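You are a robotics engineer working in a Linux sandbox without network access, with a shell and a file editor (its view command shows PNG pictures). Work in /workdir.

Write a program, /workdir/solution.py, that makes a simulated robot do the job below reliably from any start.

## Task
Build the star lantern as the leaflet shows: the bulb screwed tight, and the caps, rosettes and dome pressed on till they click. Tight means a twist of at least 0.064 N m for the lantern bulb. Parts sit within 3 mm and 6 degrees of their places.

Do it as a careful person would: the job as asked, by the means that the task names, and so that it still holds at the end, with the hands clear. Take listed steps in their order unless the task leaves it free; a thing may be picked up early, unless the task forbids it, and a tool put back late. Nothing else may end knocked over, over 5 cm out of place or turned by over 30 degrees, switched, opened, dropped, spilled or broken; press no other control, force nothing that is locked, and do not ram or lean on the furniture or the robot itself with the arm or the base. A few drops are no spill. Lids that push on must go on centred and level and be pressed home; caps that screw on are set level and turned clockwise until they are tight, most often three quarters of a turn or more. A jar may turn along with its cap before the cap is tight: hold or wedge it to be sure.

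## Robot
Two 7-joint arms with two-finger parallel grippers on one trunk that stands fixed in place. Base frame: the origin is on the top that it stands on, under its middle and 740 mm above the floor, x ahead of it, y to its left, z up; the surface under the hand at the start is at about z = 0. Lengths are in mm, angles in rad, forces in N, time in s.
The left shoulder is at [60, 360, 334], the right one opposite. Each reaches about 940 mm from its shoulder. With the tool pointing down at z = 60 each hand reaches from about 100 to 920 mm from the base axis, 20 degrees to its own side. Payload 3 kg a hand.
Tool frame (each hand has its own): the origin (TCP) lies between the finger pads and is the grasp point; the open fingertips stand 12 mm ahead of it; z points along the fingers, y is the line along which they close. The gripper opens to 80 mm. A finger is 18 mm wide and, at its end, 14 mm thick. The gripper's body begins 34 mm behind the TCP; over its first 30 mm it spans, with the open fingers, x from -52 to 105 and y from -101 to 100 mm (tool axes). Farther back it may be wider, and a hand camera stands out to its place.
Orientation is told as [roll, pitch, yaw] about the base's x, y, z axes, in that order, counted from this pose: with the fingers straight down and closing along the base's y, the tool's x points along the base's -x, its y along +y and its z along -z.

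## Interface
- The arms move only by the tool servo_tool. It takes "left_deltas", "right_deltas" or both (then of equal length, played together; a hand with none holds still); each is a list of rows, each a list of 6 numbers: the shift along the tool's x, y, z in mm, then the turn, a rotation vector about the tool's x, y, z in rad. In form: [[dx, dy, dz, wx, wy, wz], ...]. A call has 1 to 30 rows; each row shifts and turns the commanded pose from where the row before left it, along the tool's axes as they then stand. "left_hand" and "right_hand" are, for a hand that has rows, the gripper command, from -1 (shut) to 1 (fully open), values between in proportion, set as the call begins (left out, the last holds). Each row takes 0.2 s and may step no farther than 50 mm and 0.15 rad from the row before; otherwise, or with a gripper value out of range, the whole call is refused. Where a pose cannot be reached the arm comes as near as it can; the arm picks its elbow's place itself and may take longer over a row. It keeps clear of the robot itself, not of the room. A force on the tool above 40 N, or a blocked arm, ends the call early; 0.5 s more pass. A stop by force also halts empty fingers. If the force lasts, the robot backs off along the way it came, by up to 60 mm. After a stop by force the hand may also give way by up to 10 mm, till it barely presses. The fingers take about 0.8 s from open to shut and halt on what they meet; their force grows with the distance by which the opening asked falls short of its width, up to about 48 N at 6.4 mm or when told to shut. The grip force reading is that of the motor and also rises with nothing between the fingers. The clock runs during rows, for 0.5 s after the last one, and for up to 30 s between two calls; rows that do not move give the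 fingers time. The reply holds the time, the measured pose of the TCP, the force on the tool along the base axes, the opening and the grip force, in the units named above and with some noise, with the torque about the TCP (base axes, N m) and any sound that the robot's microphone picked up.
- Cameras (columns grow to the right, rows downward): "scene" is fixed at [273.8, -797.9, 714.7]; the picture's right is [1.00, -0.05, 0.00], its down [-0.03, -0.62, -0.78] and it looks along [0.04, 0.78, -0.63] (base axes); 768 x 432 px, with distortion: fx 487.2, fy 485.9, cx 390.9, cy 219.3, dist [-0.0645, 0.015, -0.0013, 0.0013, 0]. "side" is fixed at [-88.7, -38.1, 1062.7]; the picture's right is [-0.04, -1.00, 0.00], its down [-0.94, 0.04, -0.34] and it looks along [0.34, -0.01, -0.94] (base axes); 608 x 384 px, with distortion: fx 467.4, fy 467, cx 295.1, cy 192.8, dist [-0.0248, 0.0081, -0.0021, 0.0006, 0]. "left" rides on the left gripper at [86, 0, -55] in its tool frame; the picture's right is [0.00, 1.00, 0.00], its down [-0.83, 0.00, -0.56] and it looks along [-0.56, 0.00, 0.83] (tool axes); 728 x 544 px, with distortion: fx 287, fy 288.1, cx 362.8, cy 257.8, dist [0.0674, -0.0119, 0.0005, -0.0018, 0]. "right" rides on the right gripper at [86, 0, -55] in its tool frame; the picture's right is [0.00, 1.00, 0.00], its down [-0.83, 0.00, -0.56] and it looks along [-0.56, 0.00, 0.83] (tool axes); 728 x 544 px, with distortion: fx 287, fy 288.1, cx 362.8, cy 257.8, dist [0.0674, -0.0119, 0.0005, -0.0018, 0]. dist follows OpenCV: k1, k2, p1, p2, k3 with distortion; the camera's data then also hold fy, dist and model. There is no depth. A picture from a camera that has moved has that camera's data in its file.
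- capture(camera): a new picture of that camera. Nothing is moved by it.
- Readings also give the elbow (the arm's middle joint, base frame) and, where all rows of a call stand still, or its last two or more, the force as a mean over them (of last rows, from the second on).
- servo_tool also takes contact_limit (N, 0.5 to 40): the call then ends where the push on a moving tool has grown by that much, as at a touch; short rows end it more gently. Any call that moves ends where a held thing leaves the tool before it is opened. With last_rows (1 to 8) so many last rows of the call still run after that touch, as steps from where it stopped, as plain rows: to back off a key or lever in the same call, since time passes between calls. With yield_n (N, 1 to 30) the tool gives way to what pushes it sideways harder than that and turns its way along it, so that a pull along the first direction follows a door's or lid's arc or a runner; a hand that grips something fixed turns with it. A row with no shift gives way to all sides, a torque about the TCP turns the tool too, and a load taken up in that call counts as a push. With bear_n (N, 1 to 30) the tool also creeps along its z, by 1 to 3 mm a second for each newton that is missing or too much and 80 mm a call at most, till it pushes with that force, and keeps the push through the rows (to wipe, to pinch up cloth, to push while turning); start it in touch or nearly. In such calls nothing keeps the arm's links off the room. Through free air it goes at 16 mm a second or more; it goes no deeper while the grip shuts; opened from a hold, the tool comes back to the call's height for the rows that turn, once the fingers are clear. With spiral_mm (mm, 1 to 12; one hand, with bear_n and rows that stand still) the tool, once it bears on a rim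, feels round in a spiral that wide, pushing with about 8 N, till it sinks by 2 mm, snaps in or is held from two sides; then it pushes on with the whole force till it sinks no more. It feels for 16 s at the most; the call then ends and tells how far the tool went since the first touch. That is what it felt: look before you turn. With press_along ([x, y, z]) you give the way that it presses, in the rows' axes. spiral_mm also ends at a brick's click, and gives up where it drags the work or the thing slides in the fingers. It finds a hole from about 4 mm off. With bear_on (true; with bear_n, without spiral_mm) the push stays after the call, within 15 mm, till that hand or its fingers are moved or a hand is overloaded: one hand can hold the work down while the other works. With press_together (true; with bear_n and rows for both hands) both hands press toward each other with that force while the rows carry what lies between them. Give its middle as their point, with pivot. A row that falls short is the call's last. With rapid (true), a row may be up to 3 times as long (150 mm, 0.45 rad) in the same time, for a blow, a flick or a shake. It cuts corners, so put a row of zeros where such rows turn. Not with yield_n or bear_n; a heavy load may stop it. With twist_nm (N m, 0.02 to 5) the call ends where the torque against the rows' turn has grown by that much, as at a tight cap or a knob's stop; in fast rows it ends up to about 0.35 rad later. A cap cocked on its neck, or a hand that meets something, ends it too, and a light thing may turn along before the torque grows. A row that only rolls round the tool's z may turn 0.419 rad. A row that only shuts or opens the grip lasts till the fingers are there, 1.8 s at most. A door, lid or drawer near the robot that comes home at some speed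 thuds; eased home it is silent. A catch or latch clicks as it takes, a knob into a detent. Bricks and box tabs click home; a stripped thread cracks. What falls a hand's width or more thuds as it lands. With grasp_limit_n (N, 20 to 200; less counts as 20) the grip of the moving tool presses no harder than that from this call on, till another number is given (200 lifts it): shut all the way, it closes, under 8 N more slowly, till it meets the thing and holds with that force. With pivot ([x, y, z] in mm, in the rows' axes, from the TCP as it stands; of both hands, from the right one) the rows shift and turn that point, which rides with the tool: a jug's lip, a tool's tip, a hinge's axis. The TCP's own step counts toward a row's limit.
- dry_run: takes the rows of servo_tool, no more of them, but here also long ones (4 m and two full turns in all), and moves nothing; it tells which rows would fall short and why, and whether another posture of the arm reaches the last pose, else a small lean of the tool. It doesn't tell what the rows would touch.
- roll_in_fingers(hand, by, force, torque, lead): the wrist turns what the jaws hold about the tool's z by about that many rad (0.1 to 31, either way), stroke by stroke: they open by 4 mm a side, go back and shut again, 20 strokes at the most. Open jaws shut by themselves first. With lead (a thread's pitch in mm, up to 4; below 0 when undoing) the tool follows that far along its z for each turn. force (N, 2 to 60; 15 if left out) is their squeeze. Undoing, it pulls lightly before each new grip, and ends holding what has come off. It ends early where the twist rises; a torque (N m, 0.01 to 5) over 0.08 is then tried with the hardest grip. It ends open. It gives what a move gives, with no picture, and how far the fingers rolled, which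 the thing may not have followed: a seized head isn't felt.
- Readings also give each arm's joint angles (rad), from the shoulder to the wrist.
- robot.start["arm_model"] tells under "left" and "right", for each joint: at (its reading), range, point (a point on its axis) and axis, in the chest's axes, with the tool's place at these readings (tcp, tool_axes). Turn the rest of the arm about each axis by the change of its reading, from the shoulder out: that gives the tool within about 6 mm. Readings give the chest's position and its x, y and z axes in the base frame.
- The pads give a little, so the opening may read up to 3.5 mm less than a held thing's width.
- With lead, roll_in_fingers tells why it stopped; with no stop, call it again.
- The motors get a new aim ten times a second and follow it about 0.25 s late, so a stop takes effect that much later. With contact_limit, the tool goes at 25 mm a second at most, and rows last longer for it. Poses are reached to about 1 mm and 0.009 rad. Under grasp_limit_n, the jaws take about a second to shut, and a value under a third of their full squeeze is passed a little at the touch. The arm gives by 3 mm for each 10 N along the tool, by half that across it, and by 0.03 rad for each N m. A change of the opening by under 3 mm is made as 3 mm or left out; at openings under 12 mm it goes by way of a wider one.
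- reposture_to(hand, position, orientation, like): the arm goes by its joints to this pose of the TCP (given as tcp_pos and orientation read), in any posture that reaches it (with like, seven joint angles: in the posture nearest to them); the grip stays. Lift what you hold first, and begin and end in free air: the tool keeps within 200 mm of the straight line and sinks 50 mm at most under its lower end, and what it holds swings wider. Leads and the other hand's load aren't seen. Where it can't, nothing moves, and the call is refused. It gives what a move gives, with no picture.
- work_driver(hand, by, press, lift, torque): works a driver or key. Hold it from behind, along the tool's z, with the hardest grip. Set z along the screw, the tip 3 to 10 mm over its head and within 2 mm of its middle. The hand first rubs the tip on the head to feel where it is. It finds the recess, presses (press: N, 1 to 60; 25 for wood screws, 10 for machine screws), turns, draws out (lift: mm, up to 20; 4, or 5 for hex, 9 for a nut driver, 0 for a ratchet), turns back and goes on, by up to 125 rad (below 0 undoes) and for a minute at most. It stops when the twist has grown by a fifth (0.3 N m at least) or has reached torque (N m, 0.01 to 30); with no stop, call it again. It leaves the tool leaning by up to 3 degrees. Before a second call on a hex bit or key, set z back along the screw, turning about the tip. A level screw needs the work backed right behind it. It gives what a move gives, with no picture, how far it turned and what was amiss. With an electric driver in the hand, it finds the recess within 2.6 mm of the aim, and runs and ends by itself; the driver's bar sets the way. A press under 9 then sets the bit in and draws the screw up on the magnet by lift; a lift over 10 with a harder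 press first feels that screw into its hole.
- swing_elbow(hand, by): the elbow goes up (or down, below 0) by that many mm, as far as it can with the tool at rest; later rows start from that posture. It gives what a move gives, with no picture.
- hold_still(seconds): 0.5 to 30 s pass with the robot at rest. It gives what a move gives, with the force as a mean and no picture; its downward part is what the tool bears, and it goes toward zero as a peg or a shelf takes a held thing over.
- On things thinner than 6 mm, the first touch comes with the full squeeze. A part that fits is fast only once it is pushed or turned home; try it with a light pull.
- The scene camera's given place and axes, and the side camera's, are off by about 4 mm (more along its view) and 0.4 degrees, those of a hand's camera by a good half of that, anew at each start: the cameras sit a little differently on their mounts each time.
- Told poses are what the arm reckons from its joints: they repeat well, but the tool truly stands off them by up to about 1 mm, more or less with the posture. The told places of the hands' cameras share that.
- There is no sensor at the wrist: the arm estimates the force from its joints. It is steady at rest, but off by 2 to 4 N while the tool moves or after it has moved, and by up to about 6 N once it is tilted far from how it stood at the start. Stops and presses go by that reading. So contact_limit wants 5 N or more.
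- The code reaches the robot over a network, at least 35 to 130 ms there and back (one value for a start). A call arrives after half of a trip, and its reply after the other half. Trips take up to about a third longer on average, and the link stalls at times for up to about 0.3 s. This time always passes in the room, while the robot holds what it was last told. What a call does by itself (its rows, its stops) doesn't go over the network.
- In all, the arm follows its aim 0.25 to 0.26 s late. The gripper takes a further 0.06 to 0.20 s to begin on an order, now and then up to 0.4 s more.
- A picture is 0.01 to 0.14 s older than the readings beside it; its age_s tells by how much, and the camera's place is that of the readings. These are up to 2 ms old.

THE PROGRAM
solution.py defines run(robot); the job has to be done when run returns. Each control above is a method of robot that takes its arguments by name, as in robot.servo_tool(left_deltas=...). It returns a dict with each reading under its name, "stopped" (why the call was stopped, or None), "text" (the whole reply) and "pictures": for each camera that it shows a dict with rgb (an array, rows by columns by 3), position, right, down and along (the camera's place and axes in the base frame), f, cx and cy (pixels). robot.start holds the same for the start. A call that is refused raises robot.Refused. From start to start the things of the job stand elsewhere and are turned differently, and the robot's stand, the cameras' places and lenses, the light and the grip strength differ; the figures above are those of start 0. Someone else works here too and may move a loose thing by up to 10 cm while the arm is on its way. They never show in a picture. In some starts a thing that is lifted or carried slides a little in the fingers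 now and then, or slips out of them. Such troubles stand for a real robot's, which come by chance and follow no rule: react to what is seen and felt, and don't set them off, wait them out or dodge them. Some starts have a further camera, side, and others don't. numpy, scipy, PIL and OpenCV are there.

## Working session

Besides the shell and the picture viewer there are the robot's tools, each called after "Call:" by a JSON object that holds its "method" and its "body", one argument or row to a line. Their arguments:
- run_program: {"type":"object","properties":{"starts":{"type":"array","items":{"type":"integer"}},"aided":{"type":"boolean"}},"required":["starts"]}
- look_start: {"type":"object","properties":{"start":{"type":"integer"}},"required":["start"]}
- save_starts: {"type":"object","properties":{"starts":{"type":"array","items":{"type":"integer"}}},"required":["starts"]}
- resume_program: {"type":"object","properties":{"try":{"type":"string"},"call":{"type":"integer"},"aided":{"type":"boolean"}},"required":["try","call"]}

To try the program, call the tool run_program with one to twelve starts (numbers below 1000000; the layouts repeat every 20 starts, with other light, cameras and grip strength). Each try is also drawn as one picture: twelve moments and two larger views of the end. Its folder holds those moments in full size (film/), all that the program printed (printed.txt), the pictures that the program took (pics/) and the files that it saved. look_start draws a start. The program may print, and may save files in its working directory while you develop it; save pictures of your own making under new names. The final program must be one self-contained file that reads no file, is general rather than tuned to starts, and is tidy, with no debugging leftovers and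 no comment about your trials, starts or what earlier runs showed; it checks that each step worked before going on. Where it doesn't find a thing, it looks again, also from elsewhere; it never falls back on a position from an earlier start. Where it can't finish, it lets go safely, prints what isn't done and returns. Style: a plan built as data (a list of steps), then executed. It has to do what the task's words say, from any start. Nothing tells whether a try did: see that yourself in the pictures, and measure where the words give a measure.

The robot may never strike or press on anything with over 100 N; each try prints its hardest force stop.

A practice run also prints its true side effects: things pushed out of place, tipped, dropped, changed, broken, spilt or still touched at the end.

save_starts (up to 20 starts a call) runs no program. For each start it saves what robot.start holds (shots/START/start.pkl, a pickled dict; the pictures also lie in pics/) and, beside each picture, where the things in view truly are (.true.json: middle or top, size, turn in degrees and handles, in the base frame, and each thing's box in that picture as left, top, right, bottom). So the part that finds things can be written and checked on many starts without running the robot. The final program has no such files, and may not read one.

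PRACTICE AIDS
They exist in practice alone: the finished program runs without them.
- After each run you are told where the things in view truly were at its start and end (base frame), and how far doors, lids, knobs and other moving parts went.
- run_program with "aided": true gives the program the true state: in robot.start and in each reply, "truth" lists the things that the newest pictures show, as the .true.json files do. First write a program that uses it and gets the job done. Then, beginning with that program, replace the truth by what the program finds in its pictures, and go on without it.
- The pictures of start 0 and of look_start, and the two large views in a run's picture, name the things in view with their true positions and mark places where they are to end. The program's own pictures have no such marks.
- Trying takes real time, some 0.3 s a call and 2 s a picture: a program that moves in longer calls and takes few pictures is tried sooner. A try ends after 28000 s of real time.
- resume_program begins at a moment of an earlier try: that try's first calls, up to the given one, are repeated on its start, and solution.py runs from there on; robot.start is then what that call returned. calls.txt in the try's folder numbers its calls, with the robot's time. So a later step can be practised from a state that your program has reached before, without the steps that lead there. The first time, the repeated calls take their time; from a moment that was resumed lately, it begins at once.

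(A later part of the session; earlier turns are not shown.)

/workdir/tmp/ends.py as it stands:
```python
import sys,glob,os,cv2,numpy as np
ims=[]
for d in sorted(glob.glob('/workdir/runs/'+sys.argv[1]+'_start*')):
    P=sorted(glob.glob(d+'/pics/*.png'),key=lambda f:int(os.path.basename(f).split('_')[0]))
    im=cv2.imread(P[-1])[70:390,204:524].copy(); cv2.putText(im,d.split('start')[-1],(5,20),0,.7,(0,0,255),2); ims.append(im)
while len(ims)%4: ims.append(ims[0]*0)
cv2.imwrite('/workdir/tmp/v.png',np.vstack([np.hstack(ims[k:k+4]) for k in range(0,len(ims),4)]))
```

```bash
cd /workdir && cat mk.sh && wc -l dev/*.py && ls
```

```text
#!/bin/bash
# mk.sh [final|extra.py]
cd /workdir
if [ "$1" = final ]; then cat dev/core.py dev/find.py dev/arm.py dev/job.py > solution.py; else cat dev/core.py dev/find.py dev/arm.py dev/job.py dev/dbg.py $1 > solution.py; fi
python3 -m py_compile solution.py && wc -l solution.py
   327 dev/arm.py
    59 dev/ba_frame.py
    66 dev/ba_parts.py
   338 dev/core.py
   317 dev/core_v0.py
    90 dev/dbg.py
     6 dev/ed.py
    80 dev/ef.py
    33 dev/exp1.py
    13 dev/exp1run.py
    47 dev/exp2run.py
   212 dev/find.py
   635 dev/job.py
    18 dev/off.py
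     6 dev/rs.py
    11 dev/x10.py
    17 dev/x11.py
    21 dev/x12.py
    23 dev/x3.py
    43 dev/x4.py
     8 dev/x5.py
    53 dev/x6.py
    32 dev/x7.py
     7 dev/x8.py
    15 dev/x9.py
  2477 total
__pycache__
dev
dev_018
dev_027
dev_030
dev_036
lg.sh
mk.sh
pics
pv.sh
runs
shots
sm.sh
sol_023.py
sol_030.py
solution.py
start0
tmp
```

```bash
cd /workdir && cat dev/core.py dev/arm.py
```

```text
"""Builds the star lantern with two arms and their hand cameras.

Lengths are in mm and angles in rad. A pose is a 4 x 4 matrix. An aim is where a
hand is sent: (x, y, z, yaw, lean), lean being a turn about the line along which
the fingers close that lifts the camera's side of the hand.
"""
from collections import namedtuple
from itertools import islice

import cv2
import numpy as np
from numpy.linalg import inv, norm
from scipy.spatial import ConvexHull
from scipy.spatial.transform import Rotation

TURN = 2 * np.pi


class Setback(Exception):
    """An attempt went wrong and may be made again."""


# --------------------------------------------------------------------------- geometry

def make_pose(place=(0, 0, 0), turn=(0, 0, 0)):
    pose = np.eye(4)
    pose[:3, :3] = Rotation.from_rotvec(turn).as_matrix()
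    pose[:3, 3] = place
    return pose


def upright(x, y, z, yaw=0.0):
    return make_pose((x, y, z), (0, 0, yaw))


def aim_pose(aim):
    return upright(*aim[:4]) @ make_pose(turn=(0, aim[4] + np.pi, 0))


def aim_of(pose, yaw_near):
    yaw = yaw_near + wrap(np.arctan2(-pose[0, 1], pose[1, 1]) - yaw_near)
    return np.r_[pose[:3, 3], yaw, np.arctan2(pose[2, 0], -pose[2, 2])]


def raised(aim, by):
    return aim + (0, 0, by, 0, 0)


def line(start, goal, stride=40, swing=.13):
    """Aims in even steps from behind start up to goal."""
    count = int(max(norm(goal[:3] - start[:3]) / stride, norm(goal[3:] - start[3:]) / swing)) + 1
    return list(np.linspace(start, goal, count + 1)[1:])


def apply(pose, points):
    return points @ pose[:3, :3].T + pose[:3, 3]


def yaw_of(pose):
    return np.arctan2(pose[1, 0], pose[0, 0])


def wrap(angle, period=TURN):
    return (angle + period / 2) % period - period / 2


def polar(radius, angle):
    return np.stack([radius * np.cos(angle), radius * np.sin(angle)], -1)


def lathe(profile, at=(0, 0), sides=24):
    angles = np.arange(sides) * TURN / sides
    return np.vstack([np.c_[polar(r, angles) + at, np.full(sides, z)] for r, z in profile])


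def prism(corners, bottom, top):
    return np.array([[x, y, z] for z in (bottom, top) for x, y in corners], float)


def block(xs, ys, zs):
    return prism([(x, y) for x in xs for y in ys], *zs)


def hoop(section, pieces):
    return [np.array([[*polar(r, TURN * (k + end) / pieces), z] for r, z in section for end in (0, 1)])
            for k in range(pieces)]


# --------------------------------------------------------------------------- shapes
# A shape is a list of convex solids, each (corner points, paint). Those of a part go from its foot up.

BARE, FLOOR, BRASS, WHITE, GREEN, RED, ORANGE, YELLOW, BLUE, PURPLE, HOLE, STEEL, TABLE, TRAY, UNSEEN = range(15)

# Weights of red, green and blue under which a paint stands out from what lies around it.
PAINT_KEYS = {BRASS: (1, 0, -1), WHITE: (2, -2, 0), GREEN: (-1, 1, 0), RED: (1, -.5, -.5),
              ORANGE: (1, 0, -1), YELLOW: (.5, .5, -1), BLUE: (-1, 0, 1), PURPLE: (.3, -1, .7)}

# Hue (degrees), saturation and value between which a paint is seen.
PAINT_RANGES = {BRASS: ((29, 62), (.48, 1), (.1, 1)), YELLOW: ((31, 62), (.55, 1), (.15, 1)),
                RED: ((-20, 10), (.5, 1), (.08, 1)), ORANGE: ((11, 30), (.6, 1), (.12, 1)),
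                GREEN: ((105, 165), (.52, 1), (.05, 1)), BLUE: ((205, 243), (.5, 1), (.1, 1)),
                PURPLE: ((248, 300), (.38, 1), (.1, 1)), TABLE: ((100, 175), (.14, .5), (.12, 1))}

TABLE_TINT = np.array([.77, 1, .84])

TRAY_Z, RIM_Z, FLOOR_Z = 4.0, 14.0, 14.5
STAR_RADIUS, TALL_PEG_RADIUS, SHORT_PEG_RADIUS = 115.5, 57.9, 85.9
LEAFLET_WIDTH = 400
ARM_FEET = [np.array([(0, 200), (135, 200), (135, 850), (0, 850)]) * (1, side) for side in (1, -1)]


def frame_shape():
    """The frame about its middle, with x toward the hanging loop."""
    solids = [(lathe([(120, FLOOR_Z)], sides=40), FLOOR), (lathe([(12, FLOOR_Z), (12, 27)]), UNSEEN)]
    brass = hoop([(118.8, FLOOR_Z), (124.4, 20.7), (125.8, 20), (125.8, 10.7)], 60)
    brass += hoop([(20.1, FLOOR_Z), (20.1, 22.7), (21.3, 22.7), (23.6, 20.4), (23.6, FLOOR_Z)], 24)
    for k in range(5):
        first, last = polar(STAR_RADIUS, k * TURN / 5), polar(STAR_RADIUS, (k + 2) * TURN / 5)
        across = (first + last) / norm(first + last)
        knots = np.linspace(first, last, 6)
        section = ((1.3, FLOOR_Z), (1.3, 18.4), (.4, 21))
        brass += [np.array([[*(end + side * half * across), z] for end in knots[j:j + 2]
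                            for side in (1, -1) for half, z in section]) for j in range(5)]
        for radius, angle, top in ((TALL_PEG_RADIUS, k, 43), (SHORT_PEG_RADIUS, k + .5, 24.9)):
            brass.append(lathe([(2.8, FLOOR_Z), (2.8, top - 2.3), (1.6, top)],
                               polar(radius, angle * TURN / 5), 12))
    return solids + [(points, BRASS) for points in brass]


def hole(z, radius=3.3):
    return lathe([(radius, z)], sides=12), HOLE


def point_shape(paint):
    """A star point about the foot of its hole, with x toward its tip."""
    return [hole(0), (prism([(48.7, 0), (-19.5, 22.8), (-19.5, -22.8)], 0, 6.9), paint),
            (lathe([(10.1, 6.9), (10.1, 20.1)]), paint), hole(20.1)]


def rosette_shape():
    """A rosette about the middle of its foot, with x toward a lobe."""
    lobe = ((0, 0), (17.7, -1), (20, -.28), (20.7, 0), (20, .28), (17.7, 1))
    lobes = [prism([polar(r, (k + share / 2) * TURN / 10) for r, share in lobe], 0, 16) for k in range(10)]
    return [hole(0), *((points, GREEN) for points in lobes), (lathe([(6.9, 16), (6.4, 18.2)]), BRASS)]


def finger_shape(opening):
    """What the hand hides from its own camera, in the tool frame."""
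    solids = [block((-20, 22), (-100, 100), (-70, -35))]
    for side in (1, -1):
        solids.append(block((-10.5, 10.5), side * (opening / 2 + np.array([-1.5, 16])), (-11, 13)))
        solids.append(np.array([(x, side * (opening / 2 + y), z) for x in (-12, 12)
                                for y, z in ((0, -10), (17, 0), (0, -40), (29, -30), (29, -40))]))
    return [(points, UNSEEN) for points in solids]


def placed(shape, pose):
    return [(apply(pose, points), paint) for points, paint in shape]


FRAME = frame_shape()
LOOP = [(points + (132.5, 0, 0), BRASS) for points in hoop([(7.5, 12), (7.5, 14), (10.5, 14), (10.5, 12)], 12)]
POST = [(points, UNSEEN) for points in (lathe([(54, 0), (54, 62)]), block((-100, 78), (-31, 31), (0, 120)),
                                        block((-100, 25), (-25, 25), (0, 1000)))]
CAP_SHAPE = [hole(0), (lathe([(7.8, 0), (7.8, 12.9), (6.9, 15), (3, 17)]), BRASS)]
BULB_SHAPE = [(lathe([(5.8, 1), (5.8, 13.4)]), STEEL),
              (lathe([(11.4, 13.4), (12.6, 15.2), (12.6, 30.4), (10, 35.7), (4, 37.6)]), WHITE)]
DOME_SHAPE = [hole(0, 23.5)] + [(lathe(profile, sides=36), paint) for profile, paint in (
    ([(27.6, 0), (27.6, 1.5)], BRASS), ([(27, 2.5), (27, 45)], WHITE), ([(27.8, 45), (27.8, 46.5)], BRASS),
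    ([(26.4, 46.5), (22.5, 50.4), (15, 52.5), (5, 53.5)], WHITE))]


# --------------------------------------------------------------------------- pictures
# A map shows the table from above with a cell for each mm, and is indexed [y, x].

MAP_CORNER, MAP_SIZE = np.array([0, -850]), (850, 1700)


def cell_of(places):
    cells = np.clip(np.round(places[..., :2] - MAP_CORNER), 0, np.subtract(MAP_SIZE, 1)).astype(int)
    return cells[..., 1], cells[..., 0]


def disc(radius):
    return cv2.getStructuringElement(cv2.MORPH_ELLIPSE, (2 * radius + 1,) * 2)


class View:
    """An undistorted picture with its camera's pose and the solids that hide parts of it."""

    def __init__(self, picture, mount, hidden=(), gains=(1, 1, 1)):
        self.focal = np.array([picture["f"], picture.get("fy", picture["f"])])
        self.centre = np.array([picture["cx"], picture["cy"]])
        height, width = picture["rgb"].shape[:2]
        self.lens = lens = np.eye(3)
        lens[[0, 1], [0, 1]], lens[:2, 2] = self.focal, self.centre
        bend = np.array(picture.get("dist", np.zeros(5)), float)
        cols, rows = cv2.initUndistortRectifyMap(lens, bend, None, lens, (width, height), cv2.CV_32FC1)
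        straight = cv2.remap(picture["rgb"] * np.float32(gains), cols, rows, cv2.INTER_CUBIC)
        self.rgb = cv2.GaussianBlur(straight.clip(0, 255), (0, 0), .7)
        self.valid = (cols > 3) & (cols < width - 4) & (rows > 3) & (rows < height - 4)
        axes = np.transpose([picture["right"], picture["down"], picture["along"]])
        self.told = make_pose(picture["position"], Rotation.from_matrix(axes).as_rotvec())
        self.pose = self.told @ mount
        self.hidden = list(hidden)

    def pixels(self, seen):
        """Pixels of points given in the camera's frame."""
        return seen[:, :2] / np.maximum(seen[:, 2:], 1e-3) * self.focal + self.centre

    def shows(self, paint, shade=False):
        """Where the picture has the colour of a paint. With shade, white that lies in shadow counts too."""
        red, green, blue = cv2.split(self.rgb)
        hue, saturation, value = cv2.split(cv2.cvtColor(self.rgb / 255, cv2.COLOR_RGB2HSV))
        if paint == WHITE:
            lit = (saturation < .33) & (value > .3) & ((red > .96 * green) & (red > .97 * blue) | (red > 215))
            return lit | shade & (saturation < .4) & (value > .08) & (red > .88 * green) & (red > 1.03 * blue)
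        if paint == TRAY:
            return ~self.shows(TABLE) & ((value < .2) | (value < .6) & (saturation < .4) & (blue > red))
        low, high = np.transpose(PAINT_RANGES[paint])
        return cv2.inRange(cv2.merge([(hue + 30) % 360 - 30, saturation, value]), low, high) > 0

    def from_above(self, mask, z):
        """A mask of the picture laid on the map, taking all that it shows to be at height z."""
        plane = (inv(self.pose) @ upright(*MAP_CORNER, z))[:3, [0, 1, 3]]
        flags = cv2.INTER_LINEAR | cv2.WARP_INVERSE_MAP
        return cv2.warpPerspective(mask.astype(np.uint8) * 255, self.lens @ plane, MAP_SIZE, flags=flags) > 127

    def paint(self, solids):
        """Draws solids, the lowest first. Returns the paint at each pixel and each solid's outline."""
        solids = list(solids)
        order = sorted(range(len(solids)), key=lambda k: solids[k][0][:, 2].max())
        solids += self.hidden
        order += range(len(order), len(solids))
        canvas, outlines, to_camera = np.zeros(self.valid.shape, np.uint8), {}, inv(self.pose)
        for k in order:
            seen = apply(to_camera, solids[k][0])
            if seen[:, 2].min() > 10:
                corners = self.pixels(seen)
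                outlines[k] = cv2.convexHull(corners.astype(np.float32), returnPoints=False)[:, 0]
                cv2.fillConvexPoly(canvas, np.round(corners[outlines[k]] * 16).astype(np.int32), solids[k][1], 8, 4)
        canvas[~self.valid] = UNSEEN
        return canvas, outlines


def read_at(image, pixels, method=cv2.INTER_LINEAR, outside=0):
    pixels = pixels.astype(np.float32)
    return cv2.remap(image, pixels[..., 0], pixels[..., 1], method, borderValue=outside)


def outline_samples(view, shape, pose, others, spacing=4):
    """Points of the shape's visible outline: their place on the shape, pixel, outward normal and paint."""
    canvas, outlines = view.paint(placed(shape, pose) + list(others))
    to_camera, rows = inv(view.pose) @ pose, [np.zeros((0, 6))]
    for k, (points, paint) in enumerate(shape):
        if k in outlines and paint in PAINT_KEYS:
            corners = points[np.r_[outlines[k], outlines[k][0]]]
            sides = np.diff(view.pixels(apply(to_camera, corners)), axis=0)
            lengths = norm(sides, axis=1) + 1e-9
            ends = np.r_[0, np.cumsum(lengths)]
            stations = np.arange(spacing / 2, ends[-1], max(spacing, ends[-1] / 400))
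            side = np.searchsorted(ends, stations) - 1
            spots = np.transpose([np.interp(stations, ends, axis) for axis in corners.T])
            normals = sides[side, ::-1] * (1, -1) / lengths[side, None]
            rows.append(np.c_[spots, normals, np.full(len(side), paint)])
    rows = np.vstack(rows)
    spots, normals, paints = rows[:, :3], rows[:, 3:5], rows[:, 5].astype(int)
    pixels = view.pixels(apply(to_camera, spots))
    if len(rows):
        probes = pixels[:, None] + normals[:, None] * np.array([-.8, 1.8, 3])[:, None]
        drawn = read_at(canvas, probes, cv2.INTER_NEAREST, UNSEEN)
        inside, beyond = drawn[:, 0], drawn[:, 1:]
        plain = (beyond == BARE) | (beyond == FLOOR) & (paints != WHITE)[:, None]
        keep = (inside == paints) & (plain | np.isin(beyond, (GREEN, WHITE)) & (paints == BRASS)[:, None]).all(1)
        spots, pixels, normals, paints = spots[keep], pixels[keep], normals[keep], paints[keep]
    return spots, pixels, normals, paints


def edge_offsets(view, pixels, normals, paints, reach):
    """How far outward of each sample its paint ends in the picture (pixels), and where that was found."""
    steps = np.arange(-reach - 1, reach + 1.01, .5)
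    colours = read_at(view.rgb, pixels[:, None] + normals[:, None] * steps[:, None])
    light = colours.sum(2) + 45
    key = (colours * np.array([PAINT_KEYS[paint] for paint in paints])[:, None]).sum(2) / light
    key += (paints == WHITE)[:, None] * np.log(light) / 3
    fall, steps = key[:, :-2] - key[:, 2:], steps[1:-1]
    score = fall.clip(0) * norm(colours[:, :-2] - colours[:, 2:], axis=2)
    peak = np.argmax((score * np.exp(-.5 * (steps / reach) ** 2))[:, 1:-1], 1) + 1
    each = np.arange(len(peak))
    before, at, after = score[each, peak - 1], score[each, peak], score[each, peak + 1]
    found = (at >= before) & (at >= after) & (fall[each, peak] > .012)
    return steps[peak] + .25 * (before - after) / np.minimum(before - 2 * at + after, -1e-9), found


Fit = namedtuple("Fit", "pose mount matched share")


def fit(views, shape, pose, slack, others=(), reaches=(9, 6, 4, 3, 3), mount_slack=np.zeros(6)):
    """Moves a shape until its outline lies on the edges in the pictures.

    slack tells how far the shape may be off along and about its own axes, and mount_slack
    the same for the camera on its hand. Returns the pose, the camera's correction, and the
    number and share of outline samples that lie on an edge.
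    """
    slack = np.maximum(np.r_[slack, mount_slack], 1e-6)
    mount, moved, matched, total = inv(views[0].told) @ views[0].pose, np.zeros(12), 0, 0
    for reach in reaches:
        slopes, misses, total = [np.zeros((0, 12))], [np.zeros(0)], 0
        for view in views:
            spots, pixels, normals, paints = outline_samples(view, shape, pose, others)
            total += len(spots)
            if len(spots):
                offsets, found = edge_offsets(view, pixels, normals, paints, reach)
                to_camera = inv(view.pose) @ pose
                seen, gain = apply(to_camera, spots), normals * view.focal
                pull = np.c_[gain, -(gain * seen[:, :2]).sum(1) / seen[:, 2]] / seen[:, 2:]
                own = pull @ to_camera[:3, :3]
< truncated lines 318-332 >
...rage(view, shape, pose, paint, others=(), shade=False):
    """The share of the shape's visible paint that has its colour in the picture, and its area (pixels)."""
    others = [(points, UNSEEN if other == paint else other) for points, other in others]
    drawn = view.paint(placed(shape, pose) + others)[0] == paint
    return (view.shows(paint, shade) & drawn).sum() / max(drawn.sum(), 1), drawn.sum()


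# --------------------------------------------------------------------------- clearance

def filled(xs, ys, zs, step):
    axes = [np.linspace(low, high, int(abs(high - low) / step) + 2) for low, high in (xs, ys, zs)]
    return np.stack(np.meshgrid(*axes), -1).reshape(-1, 3)


HAND_POINTS = np.vstack([filled((-23, 31), (-102, 102), (-95, -34), 8), filled((-53, -23), (-32, 32), (-100, -36), 8),
                         filled((31, 106), (-25, 25), (-85, -36), 8), filled((-62, 62), (-62, 62), (-320, -100), 30)])
FINGER_POINTS = np.vstack([filled((-9, 9), (0, 14), (0, 12), 4), filled((-10, 10), (0, 21), (-12, 0), 5),
                           filled((-12, 12), (0, 29), (-34, -12), 6)])
LEANS = np.radians([0, 12, 22, 30, 36, 42, 48, 53])
PINCH_LEANS = np.radians([-24, -12, 0, 15, 30, 44, 66])
STEEPEST_SEATING = np.radians(37)
FINGER_PLAY, PINCH_PLAY = 11, 7


def hand_points(opening, load=None):
    """Points that fill the hand and what it holds, in the tool frame."""
    finger = FINGER_POINTS + (0, opening / 2, 0)
    points = [HAND_POINTS, finger, finger * (1, -1, 1)]
    if load:
        points += [corners for corners, _ in placed([hole(0)] + load.part.shape, load.pose)]
    return np.vstack(points)


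def tip_drop(lean):
    """How far the lowest corner of the fingers lies under the TCP."""
    return 12 * np.cos(lean) + 9 * abs(np.sin(lean))


def skin(shape):
    """Points strewn closely over the solids of a shape."""
    faces = np.vstack([points[ConvexHull(points).simplices] for points, paint in shape if paint != HOLE])
    points = np.linspace(faces, np.roll(faces, 1, 1), 40).reshape(-1, 3)
    return points[np.unique((points / 1.5).round(), axis=0, return_index=True)[1]]


def judge_pinch(points):
    """How the jaws would meet points given in the tool frame: middle, width and cost. None if they wouldn't hold."""
    x, y, z = points.T
    between, near = points[(np.abs(x) < 8) & (np.abs(z) < 10.5)], y[(np.abs(x) < 12) & (z < 14)]
    if len(between) < 20 or z.min() < -30:
        return None
    sides = between[:, 1].min(), between[:, 1].max()
    width = sides[1] - sides[0]
    first, second = (between[np.abs(between[:, 1] - side) < 1].mean(0)[::2] for side in sides)
    taper, skew = np.ptp(near) - width, norm(first - second) / (width + 1)
    if taper > 2.5 or skew > .35 or not 6 < width < 70:
        return None
    return np.mean(sides), width, taper + 3 * skew + (norm(first + second) / 18) ** 3


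def righting_lean(hold):
    """The lean at which a part held so stands most upright on the table, and the tilt that it then keeps.

    The higher the grip is over the part's foot, the farther the hand can lean before its back meets the table.
    """
    axis, grip_height = hold[:3, 2], inv(hold)[2, 3]
    steepest = np.radians(np.interp(grip_height, (14, 33), (44, 62)))
    lean = np.clip(np.arctan2(axis[0], -axis[2]), PINCH_LEANS[0], steepest)
    return lean, np.arccos(np.clip(axis @ (np.sin(lean), 0, -np.cos(lean)), -1, 1))


def tilt_cost(part, tilt):
    """What it costs to let go of a part at this tilt. Unless it falls upright, it is best laid flat on its side."""
    if tilt < part.steady:
        return 3 * max(tilt, part.steady / 4)
    return 3 * (max(part.steady, .6) + .3 + abs(tilt - TURN / 4))


class Obstacles:
    """A map of heights that the hand has to stay above."""
    MARGINS = (2, 5, 9)

    def __init__(self, ground, solids):
        heights = ground.heights.copy()
        for points, _ in sorted(solids, key=lambda solid: solid[0][:, 2].max()):
            outline = cv2.convexHull(np.round(points[:, :2] - MAP_CORNER).astype(np.int32))
            cv2.fillConvexPoly(heights, outline, float(points[:, 2].max()))
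        self.widened = [cv2.dilate(heights, disc(margin)) for margin in self.MARGINS]

    def margin(self, points, aims, headroom=1):
        """The sideways room (mm) that the points keep at all the aims; 0 if they touch something."""
        places = np.vstack([apply(aim_pose(aim), points) for aim in aims])
        cells, z = cell_of(places), places[:, 2] - headroom
        return max([0] + [margin for margin, heights in zip(self.MARGINS, self.widened) if (z > heights[cells]).all()])


# --------------------------------------------------------------------------- arms

Load = namedtuple("Load", "part pose")
STILL = [[0.0] * 6]


class Arm:
    """One arm with its gripper and camera."""

    def __init__(self, robot, side):
        model = robot.start["arm_model"][side]
        self.robot, self.side, self.sign = robot, side, 1 if side == "left" else -1
        self.shoulder = np.add(model["point"][1], robot.start["chest position"])
        self.yaw_range = np.sort(np.multiply(model["range"][6], self.sign)) + (.35, -.35)
        self.mount, self.gains, self.calibrated = np.eye(4), np.ones(3), False
        self.load, self.clicks, self.trail = None, 0, []
        self.read(robot.start)
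        self.sent = self.pose.copy()

    def read(self, reply):
        side = self.side
        self.pose = make_pose(reply[side + "_tcp_pos"])
        self.pose[:3, :3] = Rotation.from_euler("xyz", reply[side + "_orientation"]).as_matrix() * (-1, 1, -1)
        self.opening, self.push = reply[side + "_gripper_width"], reply[side + "_ft_force"][2]
        self.elbow = np.array(reply[side + "_elbow"])
        return reply

    def call(self, control, **arguments):
        """Uses one of the robot's controls and listens for a click."""
        try:
            reply = getattr(self.robot, control)(**arguments)
        except self.robot.Refused as refusal:
            raise Setback("the robot refused: %s" % refusal)
        heard = [text for text in reply["text"].splitlines() if text.startswith("heard")]
        self.clicks += any("snap" in text or "click" in text for text in heard)
        return reply

    @property
    def aim(self):
        """Where the hand was last sent."""
        return self.aim_for(self.sent)

    @property
    def z(self):
        return self.pose[2, 3]

    # What the arm can reach

    def azimuth(self, place):
        return np.arctan2(place[1] - self.shoulder[1], place[0] - self.shoulder[0])

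    def aim_for(self, pose):
        """The aim for a pose of the tool, with the yaw that the wrist can take."""
        return aim_of(pose, self.azimuth(pose[:2, 3]) + self.yaw_range.mean())

    def twist(self, aim):
        return aim[3] - self.azimuth(aim)

    def wrist(self, aim):
        """About where the forearm ends."""
        back = -aim_pose(aim)[:3, 2]
        inward = np.r_[-polar(1, self.azimuth(aim)), 0]
        inward -= back * (back @ inward)
        return aim[:3] + 210 * back + 88 * inward / norm(inward)

    def stretch(self, aim):
        """How far the wrist is from the shoulder. The elbow folds no closer than 213 mm."""
        return norm(self.wrist(aim) - self.shoulder)

    def may_reach(self, aim):
        return self.yaw_range[0] < self.twist(aim) < self.yaw_range[1] and self.stretch(aim) > 205

    def outward(self, aim):
        """The aim, moved away from the arm's foot until the elbow has room."""
        aim = aim.copy()
        while self.stretch(aim) < 232:
            aim[:2] += polar(5, self.azimuth(aim))
        return aim

    def reaches(self, *ways):
        """Whether the robot expects to get along these ways, one after the other."""
        aims = [aim for way in ways for aim in way[::-1][::-(-len(way) * len(ways) // 28)][::-1]]
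        try:
            return "every row is in reach" in self.call("dry_run", **{self.side + "_deltas": self.rows(aims)})["text"]
        except Setback:
            return False

    # Moving

    def rows(self, aims):
        """Rows that lead through the aims, rounded as the robot takes them."""
        rows, pose = [], self.sent
        for aim in aims:
            step = inv(pose) @ aim_pose(aim)
            shift, turn = step[:3, 3].round(1), Rotation.from_matrix(step[:3, :3]).as_rotvec().round(3)
            rows.append([*shift.tolist(), *turn.tolist()])
            pose = pose @ make_pose(shift, turn)
        return rows

    def servo(self, rows, opening=None, **options):
        options[self.side + "_deltas"] = rows
        if opening is not None:
            options[self.side + "_hand"] = float(np.clip(opening / 40 - 1, -1, 1))
        reply = self.read(self.call("servo_tool", **options))
        for row in rows:
            self.sent = self.sent @ make_pose(row[:3], row[3:])
        return reply["stopped"] or ("out of reach" if "out of reach" in reply["text"] else None)

    def catch_up(self):
        """Corrects the reckoned command by the measured pose: large differences fully, small ones in part."""
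        shift = self.pose[:3, 3] - self.sent[:3, 3]
        turn = Rotation.from_matrix(self.sent[:3, :3].T @ self.pose[:3, :3]).as_rotvec()
        self.sent = self.sent @ make_pose(turn=turn * (1 if norm(turn) > .012 else .25))
        self.sent[:3, 3] += shift * np.where(np.abs(shift) > 1.5, 1, .25)

    def move(self, aims, stride=45, **options):
        """Moves through the aims in straight lines. Returns why it was stopped, or None."""
        aims = [step for start, goal in zip([self.aim, *aims], aims) for step in line(start, goal, stride, .135)]
        rows, stopped = self.rows(aims) + STILL, None
        while rows and not stopped:
            stopped, rows = self.servo(rows[:30], **options), rows[30:]
        self.catch_up()
        return stopped

    def go(self, aims, **options):
        """Moves through free air, and makes sure that the hand and its load arrive."""
        stopped = self.move(aims, **options)
        if not stopped and norm(self.aim[:3] - aims[-1][:3]) > 1.5:
            stopped = self.move(aims[-1:], **options)
        self.check_load()
        if stopped or norm(self.aim[:3] - aims[-1][:3]) > 4:
            raise Setback("the %s hand didn't get where it was sent" % self.side)
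        if len(aims) > 2:
            self.trail = aims[:-1]

    def back_off(self):
        """Gets away from whatever the hand was doing: upward, or else back the way it came."""
        if not self.load:
            self.open(min(80, self.opening + FINGER_PLAY))
        if self.move([raised(self.aim, 30), self.outward(raised(self.aim, 60))], stride=15):
            self.move(self.trail[::-1])

    def lift_elbow(self):
        """Swings the elbow back up if it has sagged to one side."""
        if abs((self.elbow - self.shoulder)[:2] @ polar(1, self.azimuth(self.aim) + TURN / 4)) > 80:
            self.read(self.call("swing_elbow", hand=self.side, by=100))
            self.catch_up()

    def approach(self, way, **options):
        """Goes along a way, and on its last leg feels for anything unforeseen."""
        self.go(way[:-1], **options)
        self.go(way[-1:], stride=10, contact_limit=12)

    def creep(self, goal, limit=8, stride=2.5):
        """Goes slowly to the goal or till something is touched. Returns how far from it the hand stopped."""
        for _ in range(2):
            touched = self.move([goal], stride, contact_limit=limit)
            if touched:
                self.sent[2, 3] = self.z
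            if touched or norm(self.pose[:3, 3] - goal[:3]) < 6:
                break
        self.check_load()
        return norm(self.pose[:3, 3] - goal[:3])

    def lower(self, low, high, limit, stride):
        """Goes straight down to the height low or till a touch. One above high counts only if it repeats."""
        last = np.inf
        while True:
            self.creep(raised(self.aim, low - self.aim[2]), limit, stride)
            if not high < self.z < last - 1.5:
                return
            last = self.z

    def press(self, force, lowest):
        """Pushes down in short steps till a click, the force or the lowest height, then eases off."""
        clicks, most, stopped = self.clicks, self.push + force, None
        while not stopped and self.clicks == clicks and self.push < most and lowest < self.z < self.aim[2] + 16:
            stopped = self.servo(self.rows([raised(self.aim, -1.5)]) + STILL)
        if stopped:
            self.sent = self.pose.copy()
        else:
            self.move([raised(self.aim, self.z - self.aim[2])])

    def feel_for_hole(self):
        """Bears down and searches in a spiral. True if the load sank or is held from its sides."""
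        outcome = self.servo(STILL * 5, bear_n=9, spiral_mm=4, press_along=(-self.pose[2, :3]).tolist())
        self.sent = self.pose.copy()
        self.check_load()
        return "it sank" in str(outcome)

    def wiggle(self, swing, force=10):
        """Bears down while the load is rocked about its axis and moved in a small circle."""
        pivot = upright(*(self.pose @ self.load.pose)[:3, 3])
        turns = [upright(*polar(.7, k * TURN / 6), 0, swing * np.sin(k * TURN / 8) * (k + 8) / 32) for k in range(24)]
        aims = [self.aim_for(pivot @ turn @ inv(pivot) @ self.sent) for turn in turns] + [self.aim]
        self.servo(STILL * 2 + self.rows(aims), bear_n=force, press_along=(-self.pose[2, :3]).tolist())
        self.catch_up()
        self.check_load()

    def roll(self, angle, torque):
        """Turns what stands between the fingers along its thread. True if the twist reached the torque."""
        reply = self.call("roll_in_fingers", hand=self.side, by=angle, force=10, torque=torque, lead=BULB_LEAD)
        self.read(reply)
        self.sent = self.pose.copy()
        return "torque asked for" in reply["text"]

    # Fingers and camera

    def open(self, opening):
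        self.load = None
        self.servo(STILL * 3, opening)
        self.catch_up()

    def shut(self, squeeze):
        self.servo(STILL * 7, 0, grasp_limit_n=squeeze)
        self.catch_up()

    def check_load(self):
        if self.load and self.opening < self.load.part.width - 5:
            name, self.load = self.load.part.name, None
            raise Setback("the %s left the fingers" % name)

    def carried(self):
        return placed(self.load.part.shape, self.pose @ self.load.pose) if self.load else []

    def look(self):
        picture = self.call("capture", camera=self.side)["pictures"][self.side]
        return View(picture, self.mount, placed(finger_shape(self.opening), self.pose), self.gains)

    def balance_colours(self):
        """Takes the camera's colour cast out by the table's colour."""
        view = self.look()
        table = view.rgb[view.shows(TABLE)]
        if len(table) > 10000:
            tint = np.median(table, 0)
            self.gains *= TABLE_TINT * tint[1] / tint
```

```bash
cd /workdir && python3 tmp/ends.py 037
```

```text
(no output)
```

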